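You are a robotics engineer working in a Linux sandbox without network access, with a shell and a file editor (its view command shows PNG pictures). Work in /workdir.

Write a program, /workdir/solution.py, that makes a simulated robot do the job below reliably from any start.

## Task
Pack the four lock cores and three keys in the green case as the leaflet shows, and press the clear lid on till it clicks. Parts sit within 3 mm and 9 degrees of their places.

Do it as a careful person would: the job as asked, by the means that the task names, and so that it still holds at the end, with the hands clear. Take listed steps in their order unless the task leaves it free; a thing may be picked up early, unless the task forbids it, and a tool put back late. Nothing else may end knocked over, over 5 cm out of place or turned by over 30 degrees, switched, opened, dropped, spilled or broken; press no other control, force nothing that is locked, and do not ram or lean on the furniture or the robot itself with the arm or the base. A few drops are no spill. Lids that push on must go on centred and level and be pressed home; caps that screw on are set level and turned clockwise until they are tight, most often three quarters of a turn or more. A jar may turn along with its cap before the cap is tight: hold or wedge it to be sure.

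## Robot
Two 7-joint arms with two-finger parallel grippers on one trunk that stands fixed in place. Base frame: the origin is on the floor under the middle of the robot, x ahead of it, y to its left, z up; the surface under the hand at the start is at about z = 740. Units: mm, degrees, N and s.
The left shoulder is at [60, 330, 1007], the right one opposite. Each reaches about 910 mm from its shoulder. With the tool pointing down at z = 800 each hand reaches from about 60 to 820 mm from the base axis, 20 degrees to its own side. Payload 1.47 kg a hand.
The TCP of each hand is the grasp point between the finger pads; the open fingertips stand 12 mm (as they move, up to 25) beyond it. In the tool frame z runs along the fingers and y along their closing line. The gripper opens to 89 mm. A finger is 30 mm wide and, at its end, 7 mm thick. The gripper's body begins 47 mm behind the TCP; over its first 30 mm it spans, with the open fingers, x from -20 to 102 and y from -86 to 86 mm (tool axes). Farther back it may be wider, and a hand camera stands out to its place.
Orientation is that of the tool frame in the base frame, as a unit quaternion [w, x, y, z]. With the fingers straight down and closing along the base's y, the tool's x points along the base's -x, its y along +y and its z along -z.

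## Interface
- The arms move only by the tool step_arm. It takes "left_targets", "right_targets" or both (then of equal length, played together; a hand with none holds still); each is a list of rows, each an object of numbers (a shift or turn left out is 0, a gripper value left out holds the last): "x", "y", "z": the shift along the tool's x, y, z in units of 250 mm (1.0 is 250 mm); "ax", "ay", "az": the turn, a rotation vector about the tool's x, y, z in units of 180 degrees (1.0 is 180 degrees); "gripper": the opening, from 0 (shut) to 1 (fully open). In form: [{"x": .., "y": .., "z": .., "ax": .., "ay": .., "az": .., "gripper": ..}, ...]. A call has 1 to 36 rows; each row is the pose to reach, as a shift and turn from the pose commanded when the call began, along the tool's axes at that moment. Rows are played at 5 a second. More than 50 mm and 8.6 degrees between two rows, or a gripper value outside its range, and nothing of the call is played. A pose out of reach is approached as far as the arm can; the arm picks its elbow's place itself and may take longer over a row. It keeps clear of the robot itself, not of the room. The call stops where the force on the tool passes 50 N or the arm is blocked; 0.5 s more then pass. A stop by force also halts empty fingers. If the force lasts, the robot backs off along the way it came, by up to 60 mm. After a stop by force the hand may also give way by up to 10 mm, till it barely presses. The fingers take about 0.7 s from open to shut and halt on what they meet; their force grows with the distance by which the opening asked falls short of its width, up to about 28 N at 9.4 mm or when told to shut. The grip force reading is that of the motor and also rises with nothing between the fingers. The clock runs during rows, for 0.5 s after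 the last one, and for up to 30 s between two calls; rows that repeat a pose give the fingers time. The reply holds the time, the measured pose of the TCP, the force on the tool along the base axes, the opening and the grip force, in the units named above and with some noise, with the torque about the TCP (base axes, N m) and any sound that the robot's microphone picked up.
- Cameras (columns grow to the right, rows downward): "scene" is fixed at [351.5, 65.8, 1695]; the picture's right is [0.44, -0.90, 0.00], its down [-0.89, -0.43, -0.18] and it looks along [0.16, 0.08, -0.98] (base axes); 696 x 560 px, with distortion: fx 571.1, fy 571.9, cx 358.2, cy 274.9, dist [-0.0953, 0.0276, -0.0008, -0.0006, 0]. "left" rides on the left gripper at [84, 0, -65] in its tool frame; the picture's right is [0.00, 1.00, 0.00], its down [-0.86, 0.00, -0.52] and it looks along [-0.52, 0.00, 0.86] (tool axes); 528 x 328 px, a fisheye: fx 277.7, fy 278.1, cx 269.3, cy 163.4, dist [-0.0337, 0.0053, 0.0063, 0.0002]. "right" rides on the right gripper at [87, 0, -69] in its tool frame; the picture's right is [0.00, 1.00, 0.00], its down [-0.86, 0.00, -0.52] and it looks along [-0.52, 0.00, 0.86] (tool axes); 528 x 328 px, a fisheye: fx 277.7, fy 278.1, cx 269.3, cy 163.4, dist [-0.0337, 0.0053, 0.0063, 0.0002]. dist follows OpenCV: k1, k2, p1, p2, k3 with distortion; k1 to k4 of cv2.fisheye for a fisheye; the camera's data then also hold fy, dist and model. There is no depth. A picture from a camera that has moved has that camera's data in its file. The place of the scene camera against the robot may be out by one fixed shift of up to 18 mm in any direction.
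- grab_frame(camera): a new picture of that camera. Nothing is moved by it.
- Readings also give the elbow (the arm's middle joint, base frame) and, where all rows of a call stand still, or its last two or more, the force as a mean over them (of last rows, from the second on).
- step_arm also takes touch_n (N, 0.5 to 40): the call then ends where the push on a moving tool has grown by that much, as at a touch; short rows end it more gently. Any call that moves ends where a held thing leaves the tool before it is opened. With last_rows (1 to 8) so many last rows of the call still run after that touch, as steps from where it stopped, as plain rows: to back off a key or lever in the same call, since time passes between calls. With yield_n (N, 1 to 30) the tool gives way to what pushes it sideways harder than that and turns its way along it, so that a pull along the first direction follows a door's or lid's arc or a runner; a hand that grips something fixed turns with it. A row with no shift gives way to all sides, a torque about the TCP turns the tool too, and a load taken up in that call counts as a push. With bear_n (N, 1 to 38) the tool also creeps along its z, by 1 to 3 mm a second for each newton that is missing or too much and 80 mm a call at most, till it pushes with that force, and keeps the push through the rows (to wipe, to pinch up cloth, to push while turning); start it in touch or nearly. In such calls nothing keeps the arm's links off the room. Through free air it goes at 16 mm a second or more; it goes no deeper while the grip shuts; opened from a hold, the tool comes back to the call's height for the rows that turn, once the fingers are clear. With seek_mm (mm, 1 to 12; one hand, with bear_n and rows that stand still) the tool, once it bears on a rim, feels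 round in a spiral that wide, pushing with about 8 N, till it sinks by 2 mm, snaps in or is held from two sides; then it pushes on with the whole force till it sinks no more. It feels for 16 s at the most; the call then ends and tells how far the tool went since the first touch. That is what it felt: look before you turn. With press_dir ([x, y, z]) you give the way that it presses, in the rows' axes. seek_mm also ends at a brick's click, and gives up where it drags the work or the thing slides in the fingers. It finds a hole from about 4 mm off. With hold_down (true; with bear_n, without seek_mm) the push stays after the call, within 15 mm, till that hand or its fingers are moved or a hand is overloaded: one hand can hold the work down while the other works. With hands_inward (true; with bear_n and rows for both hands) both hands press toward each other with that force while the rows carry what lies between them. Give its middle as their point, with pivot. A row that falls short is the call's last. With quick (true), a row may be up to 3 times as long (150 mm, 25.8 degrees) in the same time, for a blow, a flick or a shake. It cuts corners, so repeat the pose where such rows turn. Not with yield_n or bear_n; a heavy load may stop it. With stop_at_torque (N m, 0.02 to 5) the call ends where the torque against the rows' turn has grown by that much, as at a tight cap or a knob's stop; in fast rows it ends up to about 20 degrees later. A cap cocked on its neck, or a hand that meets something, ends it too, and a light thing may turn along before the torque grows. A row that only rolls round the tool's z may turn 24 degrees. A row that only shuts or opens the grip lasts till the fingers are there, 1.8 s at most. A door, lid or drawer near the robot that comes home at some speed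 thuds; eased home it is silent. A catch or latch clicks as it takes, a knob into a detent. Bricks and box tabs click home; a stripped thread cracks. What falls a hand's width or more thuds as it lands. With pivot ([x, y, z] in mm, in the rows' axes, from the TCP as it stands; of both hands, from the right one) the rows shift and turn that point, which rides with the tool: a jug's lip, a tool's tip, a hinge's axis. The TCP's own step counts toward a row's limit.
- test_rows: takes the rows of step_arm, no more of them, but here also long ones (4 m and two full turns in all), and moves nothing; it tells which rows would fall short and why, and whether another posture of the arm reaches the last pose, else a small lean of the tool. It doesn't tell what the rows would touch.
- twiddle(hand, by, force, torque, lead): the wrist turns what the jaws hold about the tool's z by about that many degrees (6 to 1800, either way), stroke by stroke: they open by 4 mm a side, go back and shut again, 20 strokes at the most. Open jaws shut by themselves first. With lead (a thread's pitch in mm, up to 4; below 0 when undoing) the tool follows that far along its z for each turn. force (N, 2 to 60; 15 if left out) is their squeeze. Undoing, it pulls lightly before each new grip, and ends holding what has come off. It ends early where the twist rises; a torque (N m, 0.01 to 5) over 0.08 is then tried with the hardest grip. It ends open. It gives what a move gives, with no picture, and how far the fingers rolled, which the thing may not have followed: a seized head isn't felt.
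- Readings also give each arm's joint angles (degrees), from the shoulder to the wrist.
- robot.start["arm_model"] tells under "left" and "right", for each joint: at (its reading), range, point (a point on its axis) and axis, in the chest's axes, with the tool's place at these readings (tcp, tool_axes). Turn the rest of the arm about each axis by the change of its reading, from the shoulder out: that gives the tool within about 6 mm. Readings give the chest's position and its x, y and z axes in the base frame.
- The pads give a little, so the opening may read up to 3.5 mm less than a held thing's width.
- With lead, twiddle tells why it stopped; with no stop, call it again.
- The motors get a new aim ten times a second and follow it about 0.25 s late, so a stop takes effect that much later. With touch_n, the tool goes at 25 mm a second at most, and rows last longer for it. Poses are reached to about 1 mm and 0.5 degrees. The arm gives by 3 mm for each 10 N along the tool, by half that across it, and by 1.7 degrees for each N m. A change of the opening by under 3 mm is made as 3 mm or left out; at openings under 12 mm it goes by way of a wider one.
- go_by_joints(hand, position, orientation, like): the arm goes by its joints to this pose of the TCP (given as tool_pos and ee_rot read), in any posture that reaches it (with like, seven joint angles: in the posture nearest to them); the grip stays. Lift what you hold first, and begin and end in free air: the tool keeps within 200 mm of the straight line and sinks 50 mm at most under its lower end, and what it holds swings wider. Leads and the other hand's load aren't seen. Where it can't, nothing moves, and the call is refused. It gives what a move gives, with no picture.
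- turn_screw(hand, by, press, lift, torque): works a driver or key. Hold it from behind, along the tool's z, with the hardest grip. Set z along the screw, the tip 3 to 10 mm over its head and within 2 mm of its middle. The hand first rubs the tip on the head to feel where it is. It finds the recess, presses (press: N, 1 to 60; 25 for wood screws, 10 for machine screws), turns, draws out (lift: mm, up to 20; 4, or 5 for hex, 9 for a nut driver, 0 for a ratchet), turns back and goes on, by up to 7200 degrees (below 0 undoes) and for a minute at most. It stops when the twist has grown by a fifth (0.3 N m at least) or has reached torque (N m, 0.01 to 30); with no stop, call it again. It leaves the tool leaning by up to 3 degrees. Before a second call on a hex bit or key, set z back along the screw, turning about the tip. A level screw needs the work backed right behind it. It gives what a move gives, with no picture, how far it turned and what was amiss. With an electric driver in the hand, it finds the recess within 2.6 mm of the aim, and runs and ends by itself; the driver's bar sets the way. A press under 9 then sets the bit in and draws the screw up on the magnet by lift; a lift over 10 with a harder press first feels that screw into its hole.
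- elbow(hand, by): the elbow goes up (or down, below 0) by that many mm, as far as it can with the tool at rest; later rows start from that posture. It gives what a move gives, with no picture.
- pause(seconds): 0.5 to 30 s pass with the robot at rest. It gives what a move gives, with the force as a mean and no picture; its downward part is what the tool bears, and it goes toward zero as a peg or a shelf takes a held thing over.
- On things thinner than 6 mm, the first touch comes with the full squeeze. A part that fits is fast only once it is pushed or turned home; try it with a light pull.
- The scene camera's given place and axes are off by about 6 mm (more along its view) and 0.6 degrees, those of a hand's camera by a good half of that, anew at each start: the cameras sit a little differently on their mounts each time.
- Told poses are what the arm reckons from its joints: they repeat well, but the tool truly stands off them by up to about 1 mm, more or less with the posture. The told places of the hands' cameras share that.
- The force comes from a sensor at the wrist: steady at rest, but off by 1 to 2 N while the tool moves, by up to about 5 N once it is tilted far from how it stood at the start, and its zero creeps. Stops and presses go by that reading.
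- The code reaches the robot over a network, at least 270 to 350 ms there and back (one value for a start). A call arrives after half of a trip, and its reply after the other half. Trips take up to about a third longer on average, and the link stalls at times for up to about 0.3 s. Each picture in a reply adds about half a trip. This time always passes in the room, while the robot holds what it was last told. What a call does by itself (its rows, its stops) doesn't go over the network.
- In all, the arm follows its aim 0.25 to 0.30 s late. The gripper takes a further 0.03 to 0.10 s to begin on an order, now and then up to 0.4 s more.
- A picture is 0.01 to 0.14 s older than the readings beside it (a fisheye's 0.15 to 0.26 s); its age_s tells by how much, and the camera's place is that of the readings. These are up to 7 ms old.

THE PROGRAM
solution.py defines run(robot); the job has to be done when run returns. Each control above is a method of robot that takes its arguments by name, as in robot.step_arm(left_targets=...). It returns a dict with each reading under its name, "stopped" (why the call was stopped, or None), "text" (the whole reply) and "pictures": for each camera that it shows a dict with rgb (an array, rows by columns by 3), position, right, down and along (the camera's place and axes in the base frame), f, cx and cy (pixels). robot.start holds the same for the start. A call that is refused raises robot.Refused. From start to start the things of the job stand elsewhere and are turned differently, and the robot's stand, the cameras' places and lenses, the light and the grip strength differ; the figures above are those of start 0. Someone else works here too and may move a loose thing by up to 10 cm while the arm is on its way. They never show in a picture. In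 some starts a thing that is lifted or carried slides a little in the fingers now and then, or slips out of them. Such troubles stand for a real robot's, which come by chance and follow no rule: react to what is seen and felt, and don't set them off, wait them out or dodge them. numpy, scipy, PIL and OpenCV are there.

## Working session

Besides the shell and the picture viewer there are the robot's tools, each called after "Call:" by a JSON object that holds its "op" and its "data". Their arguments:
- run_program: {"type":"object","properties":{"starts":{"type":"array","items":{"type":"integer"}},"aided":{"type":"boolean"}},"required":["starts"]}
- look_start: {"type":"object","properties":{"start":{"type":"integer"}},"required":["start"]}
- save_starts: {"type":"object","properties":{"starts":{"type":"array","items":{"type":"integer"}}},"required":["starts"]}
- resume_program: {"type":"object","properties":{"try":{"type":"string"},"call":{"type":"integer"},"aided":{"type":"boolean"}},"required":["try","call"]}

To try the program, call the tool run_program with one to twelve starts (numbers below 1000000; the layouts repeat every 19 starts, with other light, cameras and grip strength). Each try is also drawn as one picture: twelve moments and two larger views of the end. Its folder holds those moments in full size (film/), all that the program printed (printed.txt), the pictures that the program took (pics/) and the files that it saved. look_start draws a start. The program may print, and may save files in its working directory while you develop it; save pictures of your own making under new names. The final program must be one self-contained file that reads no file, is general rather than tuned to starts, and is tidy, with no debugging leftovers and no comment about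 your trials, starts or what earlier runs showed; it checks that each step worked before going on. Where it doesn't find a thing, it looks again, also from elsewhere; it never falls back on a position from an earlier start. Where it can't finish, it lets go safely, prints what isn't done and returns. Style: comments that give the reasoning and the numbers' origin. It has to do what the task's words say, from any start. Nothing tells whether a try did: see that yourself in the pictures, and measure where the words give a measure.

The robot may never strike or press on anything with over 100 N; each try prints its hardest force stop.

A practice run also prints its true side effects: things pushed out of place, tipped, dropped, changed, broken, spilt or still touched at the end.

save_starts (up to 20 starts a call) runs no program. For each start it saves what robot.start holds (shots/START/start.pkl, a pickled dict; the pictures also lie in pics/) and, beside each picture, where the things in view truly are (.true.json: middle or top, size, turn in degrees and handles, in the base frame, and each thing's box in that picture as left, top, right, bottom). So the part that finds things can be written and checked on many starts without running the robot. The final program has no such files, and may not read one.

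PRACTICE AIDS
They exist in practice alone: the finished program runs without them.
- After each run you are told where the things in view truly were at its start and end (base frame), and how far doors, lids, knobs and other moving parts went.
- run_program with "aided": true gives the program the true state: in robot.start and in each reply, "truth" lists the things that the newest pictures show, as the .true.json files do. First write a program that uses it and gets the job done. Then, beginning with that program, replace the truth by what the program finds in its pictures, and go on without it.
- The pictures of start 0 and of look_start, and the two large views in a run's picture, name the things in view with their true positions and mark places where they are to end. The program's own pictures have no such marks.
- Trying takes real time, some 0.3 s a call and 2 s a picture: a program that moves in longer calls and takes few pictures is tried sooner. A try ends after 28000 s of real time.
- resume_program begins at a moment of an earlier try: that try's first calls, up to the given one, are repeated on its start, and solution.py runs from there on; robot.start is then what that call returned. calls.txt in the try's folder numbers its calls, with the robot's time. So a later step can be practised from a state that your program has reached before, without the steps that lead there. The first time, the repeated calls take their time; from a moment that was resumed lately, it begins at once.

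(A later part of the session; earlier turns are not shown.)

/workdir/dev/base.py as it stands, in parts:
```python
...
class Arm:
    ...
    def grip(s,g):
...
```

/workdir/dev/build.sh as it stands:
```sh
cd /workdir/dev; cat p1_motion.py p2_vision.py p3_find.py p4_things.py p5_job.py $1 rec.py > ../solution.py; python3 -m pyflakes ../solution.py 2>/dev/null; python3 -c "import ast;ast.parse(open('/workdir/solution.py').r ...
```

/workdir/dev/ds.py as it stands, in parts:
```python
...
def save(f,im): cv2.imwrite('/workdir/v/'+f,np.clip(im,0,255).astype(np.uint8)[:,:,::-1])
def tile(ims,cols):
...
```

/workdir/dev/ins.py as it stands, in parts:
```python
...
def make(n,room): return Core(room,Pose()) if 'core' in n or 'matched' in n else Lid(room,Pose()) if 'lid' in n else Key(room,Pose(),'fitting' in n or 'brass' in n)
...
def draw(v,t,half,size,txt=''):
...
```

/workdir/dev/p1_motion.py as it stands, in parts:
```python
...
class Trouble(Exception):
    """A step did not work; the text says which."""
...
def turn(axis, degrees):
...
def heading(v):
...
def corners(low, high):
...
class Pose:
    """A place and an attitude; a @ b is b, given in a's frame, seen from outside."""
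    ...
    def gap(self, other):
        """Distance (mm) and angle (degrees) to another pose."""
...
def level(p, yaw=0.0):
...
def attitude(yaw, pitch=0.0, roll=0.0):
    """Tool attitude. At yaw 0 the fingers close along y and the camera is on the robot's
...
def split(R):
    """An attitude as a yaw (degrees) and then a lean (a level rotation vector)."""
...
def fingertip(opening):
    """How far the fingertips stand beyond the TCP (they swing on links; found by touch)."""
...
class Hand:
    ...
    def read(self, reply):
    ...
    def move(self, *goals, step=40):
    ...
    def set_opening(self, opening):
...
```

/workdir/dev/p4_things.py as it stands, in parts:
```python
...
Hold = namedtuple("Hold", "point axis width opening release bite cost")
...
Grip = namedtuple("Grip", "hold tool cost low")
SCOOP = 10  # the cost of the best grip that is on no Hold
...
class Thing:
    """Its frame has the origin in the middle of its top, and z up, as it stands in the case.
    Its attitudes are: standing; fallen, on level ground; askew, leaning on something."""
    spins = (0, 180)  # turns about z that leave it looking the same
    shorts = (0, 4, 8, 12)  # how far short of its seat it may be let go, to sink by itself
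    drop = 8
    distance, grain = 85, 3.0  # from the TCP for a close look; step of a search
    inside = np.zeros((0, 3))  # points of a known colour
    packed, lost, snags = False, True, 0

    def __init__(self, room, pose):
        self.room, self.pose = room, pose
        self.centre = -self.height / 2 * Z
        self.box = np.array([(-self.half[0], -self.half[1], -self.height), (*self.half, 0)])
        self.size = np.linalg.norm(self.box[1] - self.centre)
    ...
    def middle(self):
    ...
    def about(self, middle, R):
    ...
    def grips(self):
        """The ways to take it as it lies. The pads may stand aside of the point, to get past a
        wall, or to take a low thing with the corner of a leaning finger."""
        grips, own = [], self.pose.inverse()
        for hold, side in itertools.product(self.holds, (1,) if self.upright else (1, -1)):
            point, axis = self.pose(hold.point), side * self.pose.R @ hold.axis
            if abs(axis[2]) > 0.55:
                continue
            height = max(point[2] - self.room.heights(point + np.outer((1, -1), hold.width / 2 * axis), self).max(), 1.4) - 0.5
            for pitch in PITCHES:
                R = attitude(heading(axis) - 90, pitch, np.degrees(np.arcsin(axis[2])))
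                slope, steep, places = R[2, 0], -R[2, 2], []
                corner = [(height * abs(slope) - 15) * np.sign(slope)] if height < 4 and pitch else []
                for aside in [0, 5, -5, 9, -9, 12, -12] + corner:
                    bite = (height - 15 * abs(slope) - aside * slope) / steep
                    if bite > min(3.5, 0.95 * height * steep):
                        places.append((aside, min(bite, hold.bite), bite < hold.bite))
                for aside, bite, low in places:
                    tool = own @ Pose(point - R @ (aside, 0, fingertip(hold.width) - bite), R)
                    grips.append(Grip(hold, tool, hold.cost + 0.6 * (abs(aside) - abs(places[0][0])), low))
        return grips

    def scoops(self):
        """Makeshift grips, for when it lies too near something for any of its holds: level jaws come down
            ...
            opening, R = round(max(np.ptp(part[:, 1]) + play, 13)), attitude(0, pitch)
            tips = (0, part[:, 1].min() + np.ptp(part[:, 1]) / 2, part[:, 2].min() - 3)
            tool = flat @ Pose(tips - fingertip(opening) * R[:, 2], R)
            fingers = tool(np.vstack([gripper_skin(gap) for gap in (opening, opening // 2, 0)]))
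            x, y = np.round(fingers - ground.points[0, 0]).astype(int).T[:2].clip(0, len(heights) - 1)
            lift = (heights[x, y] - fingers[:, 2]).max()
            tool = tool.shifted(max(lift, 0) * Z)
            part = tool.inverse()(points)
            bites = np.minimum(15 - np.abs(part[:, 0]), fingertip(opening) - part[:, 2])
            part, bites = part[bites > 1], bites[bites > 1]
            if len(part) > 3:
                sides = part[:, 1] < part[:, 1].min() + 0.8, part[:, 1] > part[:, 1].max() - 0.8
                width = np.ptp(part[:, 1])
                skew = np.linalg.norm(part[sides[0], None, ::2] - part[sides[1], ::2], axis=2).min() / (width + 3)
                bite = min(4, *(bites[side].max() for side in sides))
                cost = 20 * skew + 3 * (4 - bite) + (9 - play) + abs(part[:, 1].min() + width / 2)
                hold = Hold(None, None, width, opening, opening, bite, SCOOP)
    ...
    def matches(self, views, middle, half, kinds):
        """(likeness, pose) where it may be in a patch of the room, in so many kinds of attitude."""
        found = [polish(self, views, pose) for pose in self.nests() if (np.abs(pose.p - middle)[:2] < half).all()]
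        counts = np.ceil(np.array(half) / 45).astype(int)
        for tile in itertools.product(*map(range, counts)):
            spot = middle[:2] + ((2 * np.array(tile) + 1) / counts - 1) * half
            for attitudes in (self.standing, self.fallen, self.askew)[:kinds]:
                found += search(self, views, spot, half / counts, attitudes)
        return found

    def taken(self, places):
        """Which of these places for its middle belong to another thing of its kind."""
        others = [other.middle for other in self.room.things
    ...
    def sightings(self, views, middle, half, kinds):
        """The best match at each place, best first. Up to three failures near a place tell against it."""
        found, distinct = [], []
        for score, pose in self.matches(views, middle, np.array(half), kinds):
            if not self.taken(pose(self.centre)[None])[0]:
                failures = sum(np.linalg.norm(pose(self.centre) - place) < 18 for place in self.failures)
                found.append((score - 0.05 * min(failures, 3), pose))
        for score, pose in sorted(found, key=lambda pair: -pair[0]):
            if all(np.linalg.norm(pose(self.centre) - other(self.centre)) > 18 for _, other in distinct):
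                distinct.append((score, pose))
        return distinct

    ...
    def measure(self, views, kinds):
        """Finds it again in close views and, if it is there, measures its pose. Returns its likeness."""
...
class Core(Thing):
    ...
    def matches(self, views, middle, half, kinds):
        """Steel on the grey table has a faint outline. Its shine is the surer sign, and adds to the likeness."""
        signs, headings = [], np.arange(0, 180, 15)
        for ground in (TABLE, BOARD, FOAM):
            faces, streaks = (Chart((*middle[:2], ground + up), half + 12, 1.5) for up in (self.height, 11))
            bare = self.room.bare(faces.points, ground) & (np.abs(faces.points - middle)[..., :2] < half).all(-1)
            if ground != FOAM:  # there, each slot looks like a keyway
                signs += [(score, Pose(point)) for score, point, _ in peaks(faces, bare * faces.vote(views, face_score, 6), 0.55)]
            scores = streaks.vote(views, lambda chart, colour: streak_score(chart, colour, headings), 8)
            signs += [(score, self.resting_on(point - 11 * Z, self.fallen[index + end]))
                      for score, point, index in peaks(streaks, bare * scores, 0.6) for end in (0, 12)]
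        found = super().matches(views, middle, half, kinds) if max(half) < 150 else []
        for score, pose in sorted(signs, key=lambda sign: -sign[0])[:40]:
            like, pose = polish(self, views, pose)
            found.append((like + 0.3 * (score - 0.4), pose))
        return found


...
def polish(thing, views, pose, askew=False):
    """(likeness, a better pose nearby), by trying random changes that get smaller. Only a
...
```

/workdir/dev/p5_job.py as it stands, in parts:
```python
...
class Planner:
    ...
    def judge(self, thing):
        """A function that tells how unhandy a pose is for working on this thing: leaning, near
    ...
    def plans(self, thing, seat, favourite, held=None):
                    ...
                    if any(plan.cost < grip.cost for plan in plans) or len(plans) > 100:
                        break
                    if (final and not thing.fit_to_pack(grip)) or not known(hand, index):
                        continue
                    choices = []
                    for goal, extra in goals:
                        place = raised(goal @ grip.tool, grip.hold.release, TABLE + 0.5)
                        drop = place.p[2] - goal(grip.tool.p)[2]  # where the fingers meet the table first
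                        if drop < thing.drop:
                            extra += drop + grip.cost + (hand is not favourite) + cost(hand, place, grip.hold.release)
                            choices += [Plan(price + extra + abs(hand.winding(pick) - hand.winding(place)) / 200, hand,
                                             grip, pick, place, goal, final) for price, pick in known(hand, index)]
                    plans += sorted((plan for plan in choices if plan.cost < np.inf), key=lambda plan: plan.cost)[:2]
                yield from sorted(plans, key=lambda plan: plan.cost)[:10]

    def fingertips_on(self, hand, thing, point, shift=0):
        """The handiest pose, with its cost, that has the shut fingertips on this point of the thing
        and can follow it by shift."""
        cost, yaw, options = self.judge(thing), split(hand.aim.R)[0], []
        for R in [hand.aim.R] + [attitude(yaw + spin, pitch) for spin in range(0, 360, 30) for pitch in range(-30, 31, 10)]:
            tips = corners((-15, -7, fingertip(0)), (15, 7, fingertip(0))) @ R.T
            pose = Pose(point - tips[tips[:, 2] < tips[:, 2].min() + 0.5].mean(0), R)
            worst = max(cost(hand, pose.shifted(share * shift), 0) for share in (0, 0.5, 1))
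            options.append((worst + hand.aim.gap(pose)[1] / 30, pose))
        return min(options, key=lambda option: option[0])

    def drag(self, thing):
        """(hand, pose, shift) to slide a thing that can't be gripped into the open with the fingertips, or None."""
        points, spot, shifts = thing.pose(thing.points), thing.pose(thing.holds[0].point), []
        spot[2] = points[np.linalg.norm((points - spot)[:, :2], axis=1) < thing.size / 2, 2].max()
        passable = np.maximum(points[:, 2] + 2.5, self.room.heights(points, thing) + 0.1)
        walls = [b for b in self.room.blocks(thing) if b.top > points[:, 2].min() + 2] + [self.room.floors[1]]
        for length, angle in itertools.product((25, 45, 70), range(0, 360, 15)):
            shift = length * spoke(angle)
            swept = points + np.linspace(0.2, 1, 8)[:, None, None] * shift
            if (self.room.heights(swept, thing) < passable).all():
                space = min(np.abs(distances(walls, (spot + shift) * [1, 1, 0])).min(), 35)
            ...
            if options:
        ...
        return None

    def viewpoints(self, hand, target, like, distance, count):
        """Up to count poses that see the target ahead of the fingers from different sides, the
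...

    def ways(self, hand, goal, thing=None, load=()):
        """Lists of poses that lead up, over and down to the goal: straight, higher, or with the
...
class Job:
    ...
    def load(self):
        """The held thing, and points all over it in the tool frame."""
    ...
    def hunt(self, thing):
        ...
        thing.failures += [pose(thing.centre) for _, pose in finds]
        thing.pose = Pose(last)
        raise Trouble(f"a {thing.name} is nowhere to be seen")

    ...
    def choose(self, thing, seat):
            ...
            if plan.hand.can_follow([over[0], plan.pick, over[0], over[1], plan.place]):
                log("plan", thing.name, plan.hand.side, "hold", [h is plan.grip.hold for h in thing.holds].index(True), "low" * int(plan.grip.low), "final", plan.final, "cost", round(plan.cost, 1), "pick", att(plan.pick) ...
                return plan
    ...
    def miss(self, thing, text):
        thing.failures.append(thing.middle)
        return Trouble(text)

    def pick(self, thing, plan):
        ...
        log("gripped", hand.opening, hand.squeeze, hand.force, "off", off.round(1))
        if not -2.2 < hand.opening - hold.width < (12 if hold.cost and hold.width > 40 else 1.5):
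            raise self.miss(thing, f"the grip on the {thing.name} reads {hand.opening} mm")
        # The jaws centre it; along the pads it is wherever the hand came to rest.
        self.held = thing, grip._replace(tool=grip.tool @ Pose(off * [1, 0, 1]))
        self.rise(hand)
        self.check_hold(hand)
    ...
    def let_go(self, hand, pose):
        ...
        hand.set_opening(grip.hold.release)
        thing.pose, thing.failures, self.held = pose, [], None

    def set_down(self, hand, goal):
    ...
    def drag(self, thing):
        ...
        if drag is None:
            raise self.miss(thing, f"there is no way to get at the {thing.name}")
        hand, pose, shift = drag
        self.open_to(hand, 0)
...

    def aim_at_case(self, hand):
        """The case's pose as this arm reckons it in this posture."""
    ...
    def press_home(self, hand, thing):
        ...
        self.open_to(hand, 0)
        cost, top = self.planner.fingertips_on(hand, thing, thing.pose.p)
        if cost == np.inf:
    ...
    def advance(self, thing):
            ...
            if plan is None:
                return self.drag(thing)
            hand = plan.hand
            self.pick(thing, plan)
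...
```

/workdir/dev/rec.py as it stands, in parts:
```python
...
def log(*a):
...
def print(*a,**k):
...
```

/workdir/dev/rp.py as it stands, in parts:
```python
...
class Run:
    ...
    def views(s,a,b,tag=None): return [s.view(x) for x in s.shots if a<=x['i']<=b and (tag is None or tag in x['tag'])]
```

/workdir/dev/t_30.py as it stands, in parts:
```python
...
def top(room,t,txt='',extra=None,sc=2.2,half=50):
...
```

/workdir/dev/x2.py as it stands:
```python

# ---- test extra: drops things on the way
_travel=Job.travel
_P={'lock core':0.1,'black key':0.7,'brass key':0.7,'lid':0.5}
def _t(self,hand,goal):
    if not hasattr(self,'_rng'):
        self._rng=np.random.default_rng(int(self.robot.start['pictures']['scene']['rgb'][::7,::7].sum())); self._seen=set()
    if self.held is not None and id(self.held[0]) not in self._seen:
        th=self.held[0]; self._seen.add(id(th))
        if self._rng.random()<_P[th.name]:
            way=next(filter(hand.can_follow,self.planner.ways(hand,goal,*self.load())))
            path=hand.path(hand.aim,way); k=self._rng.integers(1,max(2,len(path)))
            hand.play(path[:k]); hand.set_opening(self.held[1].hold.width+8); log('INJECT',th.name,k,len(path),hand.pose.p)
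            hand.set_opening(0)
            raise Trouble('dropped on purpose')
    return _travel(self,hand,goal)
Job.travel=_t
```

View /workdir/v/b.png

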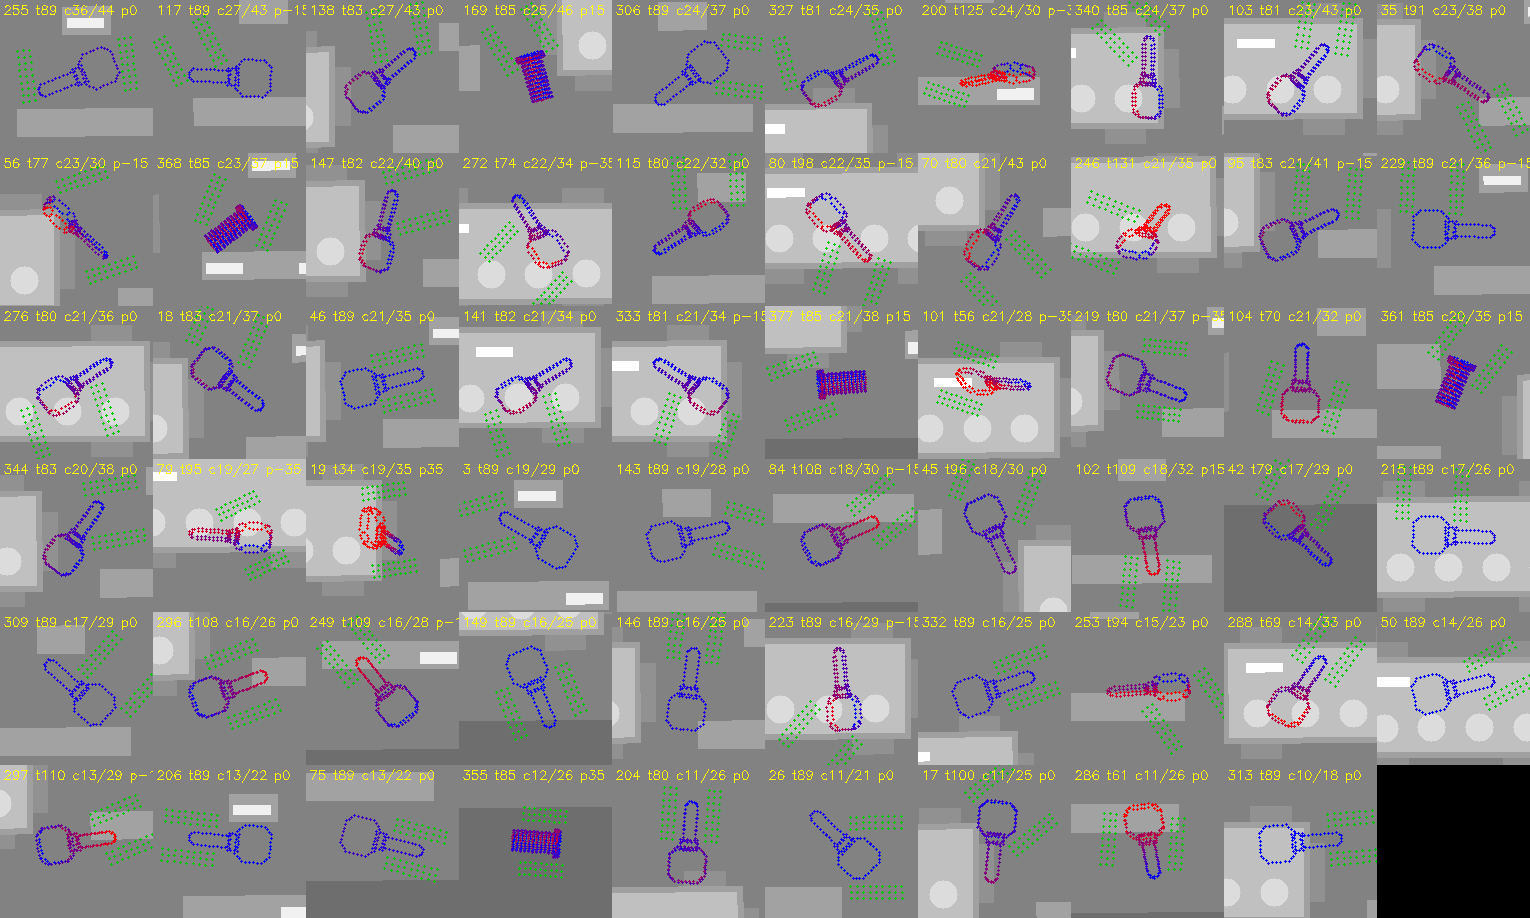

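```bash
cd /workdir/dev; python3 - <<'E'
s=open('p4_things.py').read()
a=s.index("            bites = np.minimum(15"); b=s.index("        return grips\n\n    def passed_by")
s=s[:a]+'''            bites = np.c_[15 - np.abs(part[:, 0]), fingertip(opening) - part[:, 2]]  # from the pads' sides and ends
            part, bites = part[bites.min(1) > 1], bites[bites.min(1) > 1]
            if len(part) > 3:
                sides = part[:, 1] < part[:, 1].min() + 0.8, part[:, 1] > part[:, 1].max() - 0.8
                width, shallow = np.ptp(part[:, 1]), np.maximum((8, 4) - bites, 0) @ (2, 3)
                skew = np.linalg.norm(part[sides[0], None, ::2] - part[sides[1], ::2], axis=2).min() / (width + 3)
                cost = 30 * skew + max(shallow[side].min() for side in sides) + (9 - play) + abs(part[:, 1].min() + width / 2)
                hold = Hold(None, None, width, opening, opening, 0, SCOOP)
                grips += [Grip(hold, own @ tool @ level((0, 0, 0), spin), SCOOP + cost, lift > 0) for spin in (0, 180)]
'''+s[b:]
s=s.replace("    drop = 8\n","")
s=s.replace('''            like, pose = polish(self, views, pose)
            found.append((like + 0.3 * (score - 0.4), pose))
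''','''            # A streak looks the same if one end is propped up on something.
            for tip in (0, 22, -22) if kinds == 3 and pose.R[2, 2] < 0.997 else (0,):
                R = pose.R @ turn(Y, tip)
                like, better = polish(self, views, self.about(pose(self.centre) + abs(tip) / 6 * Z, R), tip != 0)
                found.append((like + 0.3 * (score - 0.4), better))
''')
s=s.replace('''                found.append((score - 0.05 * min(failures, 3), pose))
''','''                found.append((max(score - 0.05 * failures, min(score, self.least)), pose))
''')
s=s.replace("Up to three failures near a place tell against it.","Failures near a place make it doubtful.")
open('p4_things.py','w').write(s)
s=open('p5_job.py').read()
s=s.replace('''                        if drop < thing.drop:
                            extra += drop + grip.cost''','''                        if drop < 12:
                            extra += drop / 2 + grip.cost''')
a=s.index("    def fingertips_on"); b=s.index("    def viewpoints")
s=s[:a]+'''    def fingertips_on(self, hand, thing):
        """The handiest pose, with its cost, that has the shut fingertips on the middle of the thing's top."""
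        cost, yaw, options = self.judge(thing), split(hand.aim.R)[0], []
        for R in [hand.aim.R] + [attitude(yaw + spin, pitch) for spin in range(0, 360, 30) for pitch in range(-30, 31, 10)]:
            tips = corners((-15, -7, fingertip(0)), (15, 7, fingertip(0))) @ R.T
            pose = Pose(thing.pose.p - tips[tips[:, 2] < tips[:, 2].min() + 0.5].mean(0), R)
            options.append((cost(hand, pose, 0) + hand.aim.gap(pose)[1] / 30, pose))
        return min(options, key=lambda option: option[0])

'''+s[b:]
s=s.replace("fingertips_on(hand, thing, thing.pose.p)","fingertips_on(hand, thing)")
a=s.index("    def drag(self, thing):"); b=s.index("    def aim_at_case")
s=s[:a]+s[b:]
s=s.replace("                return self.drag(thing)\n",'''                raise self.miss(thing, f"there is no way to get at the {thing.name}")\n''')
s=s.replace('''        thing.failures.append(thing.middle)
''','''        thing.failures.append(thing.middle)
        thing.lost = True
''')
s=s.replace('''        if not -2.2 < hand.opening - hold.width < (12 if hold.cost and hold.width > 40 else 1.5):
''','''        # A scooped thing may turn to fit the jaws, and the lid may be held at a slant.
        least = 1.5 if hold.cost == SCOOP else hold.width - 2.2
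        if not least < hand.opening < hold.width + (hold.width / 5 + 1.5 if hold.cost > 2 else 1.5):
''')
s=s.replace('''        self.held = thing, grip._replace(tool=grip.tool @ Pose(off * [1, 0, 1]))
''','''        self.held = thing, grip._replace(tool=grip.tool @ Pose(off * [1, 0, 1]), hold=hold._replace(width=hand.opening))
''')
s=s.replace('''"hold", [h is plan.grip.hold for h in thing.holds].index(True),''','''"hold", ([h is plan.grip.hold for h in thing.holds]+[True]).index(True), round(plan.grip.cost), round(plan.grip.hold.width,1),''')
open('p5_job.py','w').write(s)
E
export OMP_NUM_THREADS=1 OPENBLAS_NUM_THREADS=1; time (python3 t_30.py 0 & python3 t_30.py 1; wait); python3 t_31.py
python3 - <<'E'
from ins import *
r=Run('019_start94')
for a,b in ((580,596),(705,723),(830,847),(1245,1261),(174,190)):
    V=r.views(a,b,'inspect'); t=make('core',r.room); r.room.things=[t]; t.pose=t.about(np.array([501,-93,748.] if a>200 else [507,31,747.]),np.eye(3)); t0=time.time()
    s=t.measure(V,3); print(len(V),round(s,2),t.middle.round(1),np.degrees(np.arccos(t.pose.R[2,2])).round(),round(heading(t.pose.R[:,2])),round(time.time()-t0,1),[(x['centre'],x['tilt']) for x in V[-1].shot['truth'] if 'matched' in x['name'] and np.linalg.norm(x['centre']-t.middle)<20])
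E
```

```text
black key [(('1', False), 74), (('1', True), 19), (('2', False), 107)] 0.5
brass key [(('1', False), 46), (('1', True), 2), (('2', False), 48), (('None', None), 4)] 0.4
lock core [(('0', False), 61), (('0', True), 7), (('1', False), 10), (('2', False), 16)] 1.5
4
[12.8 19.6 24.6 29.7 40.8]
4 0.53 [501. -93. 748.] 0.0 0 1.1 [([502.0, -92.0, 751.0], 62)]
4 0.52 [501. -93. 748.] 0.0 0 1.2 [([502.0, -92.0, 751.0], 62)]
4 0.53 [501. -93. 748.] 0.0 0 1.2 [([502.0, -92.0, 751.0], 62)]
4 0.52 [501. -93. 748.] 0.0 0 1.0 [([502.0, -92.0, 751.0], 62)]
4 0.58 [506.   30.4 753.6] 126.0 179 1.2 [([506.0, 31.0, 754.0], 121)]
real	2m31.729s
user	4m46.090s
sys	0m2.787s
```

View /workdir/v/b.png

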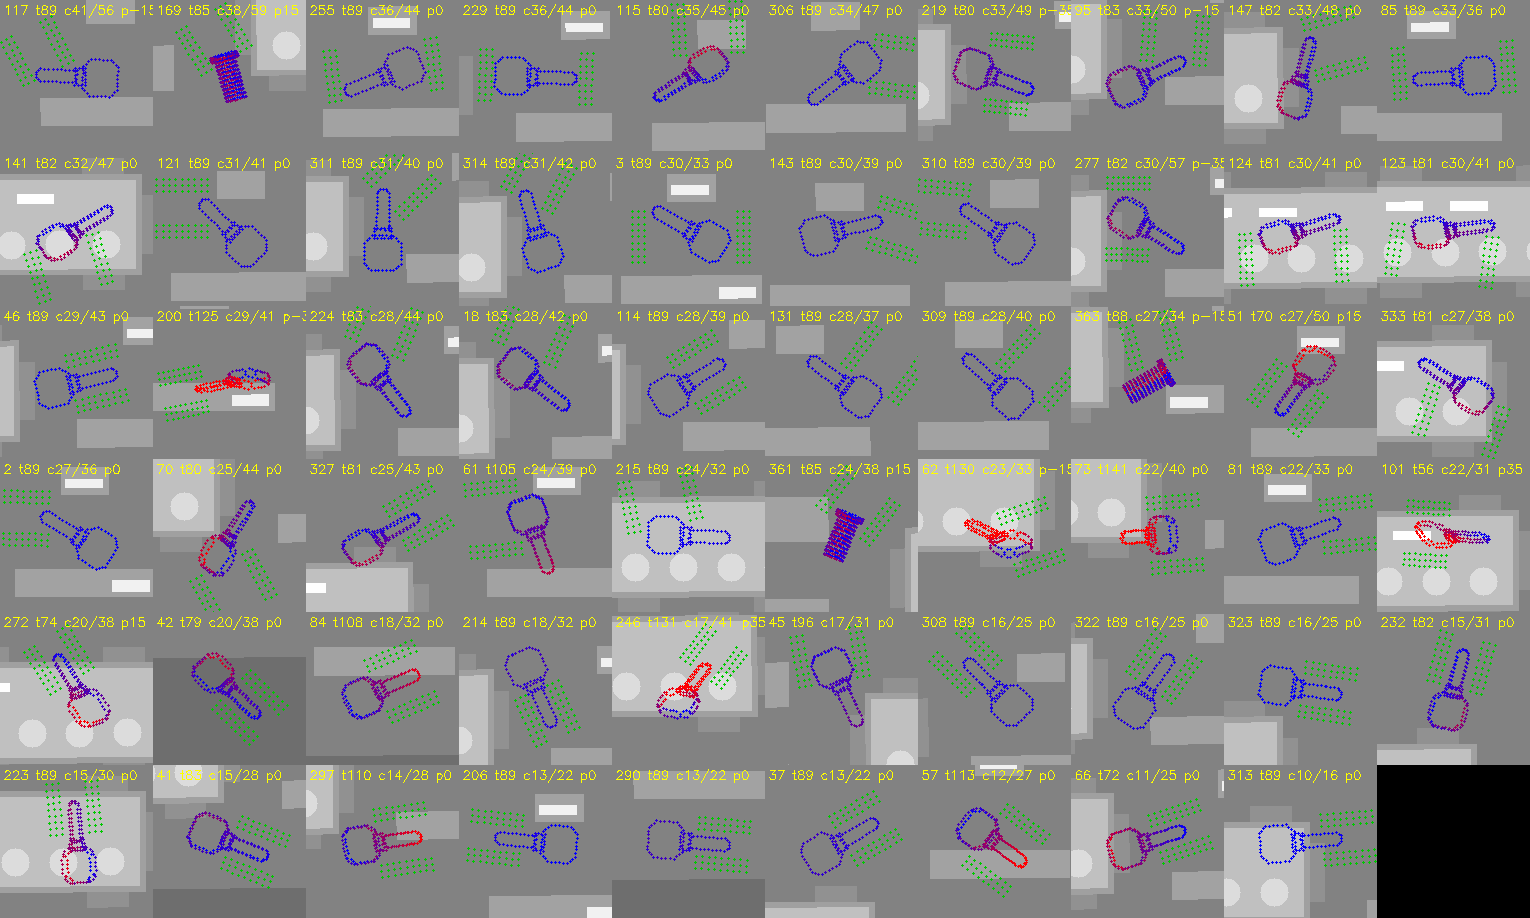

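```bash
cd /workdir/dev; python3 - <<'E'
from ins import *
r=Run('019_start94'); ims=[]
for a,b in ((580,596),(705,723),(830,847)):
    V=r.views(a,b,'inspect'); t=make('core',r.room); r.room.things=[t]; t.pose=t.about(np.array([501,-93,748.]),np.eye(3)); t0=time.time()
    M=sorted(t.matches(V,t.middle,np.array([18,18]),3),key=lambda m:-m[0])
    for s,p in M[:5]: print(round(s,2),p(t.centre).round(1),np.degrees(np.arccos(p.R[2,2])).round(),round(heading(p.R[:,2])))
    print('true',[ (round(s,2),p(t.centre).round(1),np.degrees(np.arccos(p.R[2,2])).round(),round(heading(p.R[:,2]))) for h in (0,15,30) for s,p in [polish(t,V,t.about(np.array([502,-92,751.]),turn(Z,h)@turn(Y,62)),True)]])
    t.pose=M[0][1]; ims+=[draw(v,t,40,260) for v in V]
save('a.png',tile(ims,4))
E
```

```text
0.53 [501.2 -91.5 750.8] 64.0 26
0.52 [501.2 -91.7 751.1] 63.0 26
0.45 [516.2 -82.8 760. ] 180.0 -21
0.45 [499.6 -90.9 755.9] 84.0 18
0.44 [516.1 -95.7 754.2] 52.0 101
true [(np.float64(0.52), array([501.2, -91.7, 750.4]), np.float64(65.0), 25), (np.float64(0.53), array([501.1, -91.6, 750.9]), np.float64(63.0), 26), (np.float64(0.52), array([501.3, -91.6, 751.1]), np.float64(63.0), 25)]
0.52 [501.4 -91.5 751.4] 64.0 23
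0.5 [501.4 -91.6 751.3] 64.0 23
0.46 [516.1 -94.4 756. ] 49.0 99
0.45 [500.  -91.2 755.9] 84.0 20
0.44 [514.7 -78.1 756.3] 84.0 -106
true [(np.float64(0.5), array([501.4, -91.5, 750.9]), np.float64(65.0), 23), (np.float64(0.51), array([501.2, -91.5, 750.8]), np.float64(65.0), 25), (np.float64(0.51), array([501.6, -91.4, 752. ]), np.float64(63.0), 24)]
0.53 [501.2 -91.3 751. ] 65.0 27
0.52 [501.1 -91.3 750.7] 64.0 27
0.45 [513.8 -79.4 756.3] 84.0 -102
0.44 [513.8 -78.4 756.3] 84.0 -102
0.44 [516.4 -94.9 755.3] 50.0 102
true [(np.float64(0.49), array([501.1, -91.3, 750.1]), np.float64(66.0), 26), (np.float64(0.52), array([501.2, -91.4, 750.9]), np.float64(64.0), 27), (np.float64(0.53), array([501.2, -91.3, 751.1]), np.float64(65.0), 27)]
```

View /workdir/v/a.png

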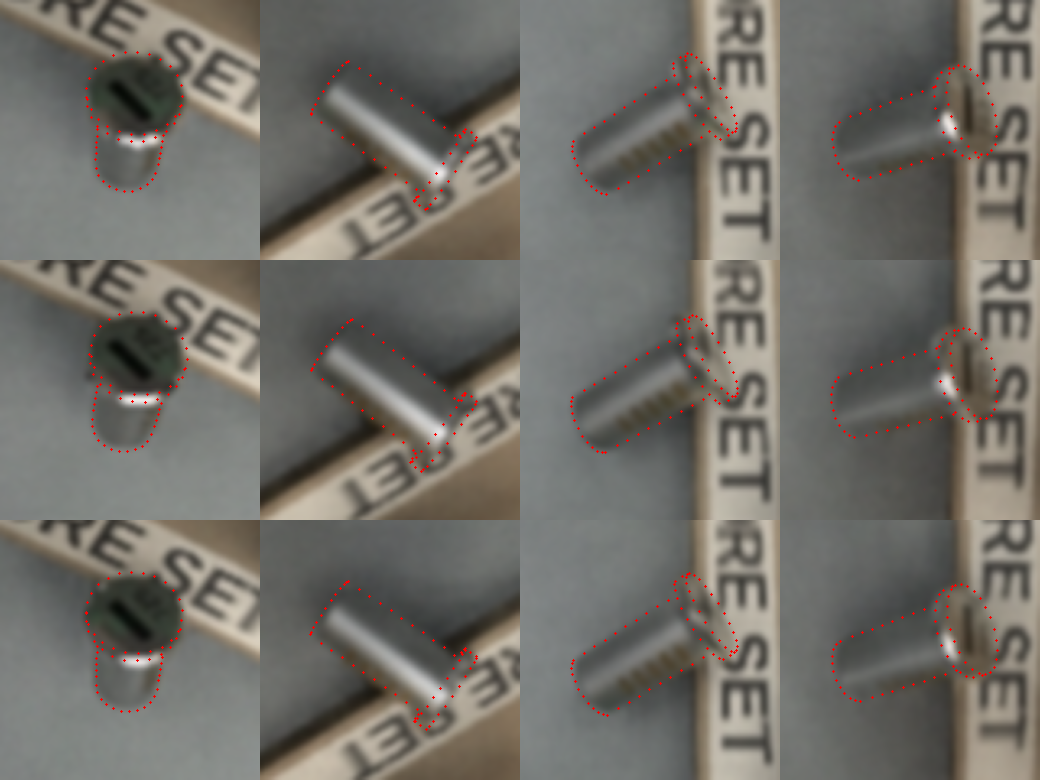

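```bash
cd /workdir/dev; python3 - <<'E'
s=open('p4_things.py').read()
a=s.index("            # A streak looks the same"); b=s.index("        return found\n\n\nclass Key")
s=s[:a]+'''            like, pose = polish(self, views, pose)
            found.append((like + 0.3 * (score - 0.4), pose))
'''+s[b:]
open('p4_things.py','w').write(s)
s=open('p5_job.py').read()
s=s.replace('''        thing.pose = Pose(last)
''','''        thing.pose, thing.least = Pose(last), max(thing.least - 0.05, 0.4)  # next time, try fainter finds
''')
s=s.replace('''        thing.pose, thing.failures, self.held = pose, [], None
''','''        thing.pose, thing.failures, thing.least, self.held = pose, [], type(thing).least, None
''')
open('p5_job.py','w').write(s)
open('x2.py','w').write('''

# ---- test extra: drops things on the way
_travel=Job.travel
_P={'lock core':0.15,'black key':0.8,'brass key':0.8,'lid':0.4}
def _t(self,hand,goal):
    if not hasattr(self,'_rng'):
        self._rng=np.random.default_rng(int(self.robot.start['pictures']['scene']['rgb'][::7,::7].sum())); self._seen=set()
    if self.held is not None and id(self.held[0]) not in self._seen:
        th=self.held[0]; self._seen.add(id(th))
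        if self._rng.random()<_P[th.name]:
            way=next(filter(hand.can_follow,self.planner.ways(hand,goal,*self.load())))
            path=hand.path(hand.aim,way,6); k=self._rng.integers(0,len(path))
            P=path[k]; hand.move(Pose(P.p+self._rng.normal(size=3)*[4,4,0],Rotation.from_rotvec(self._rng.normal(size=3)*0.04).as_matrix()@P.R))
            hand.set_opening(self.held[1].hold.width+8); log('INJECT',th.name,k,len(path),hand.pose.p)
            hand.set_opening(0)
            raise Trouble('dropped on purpose')
    return _travel(self,hand,goal)
Job.travel=_t
''')
E
sh build.sh x2.py
```

```text
(no output)
```

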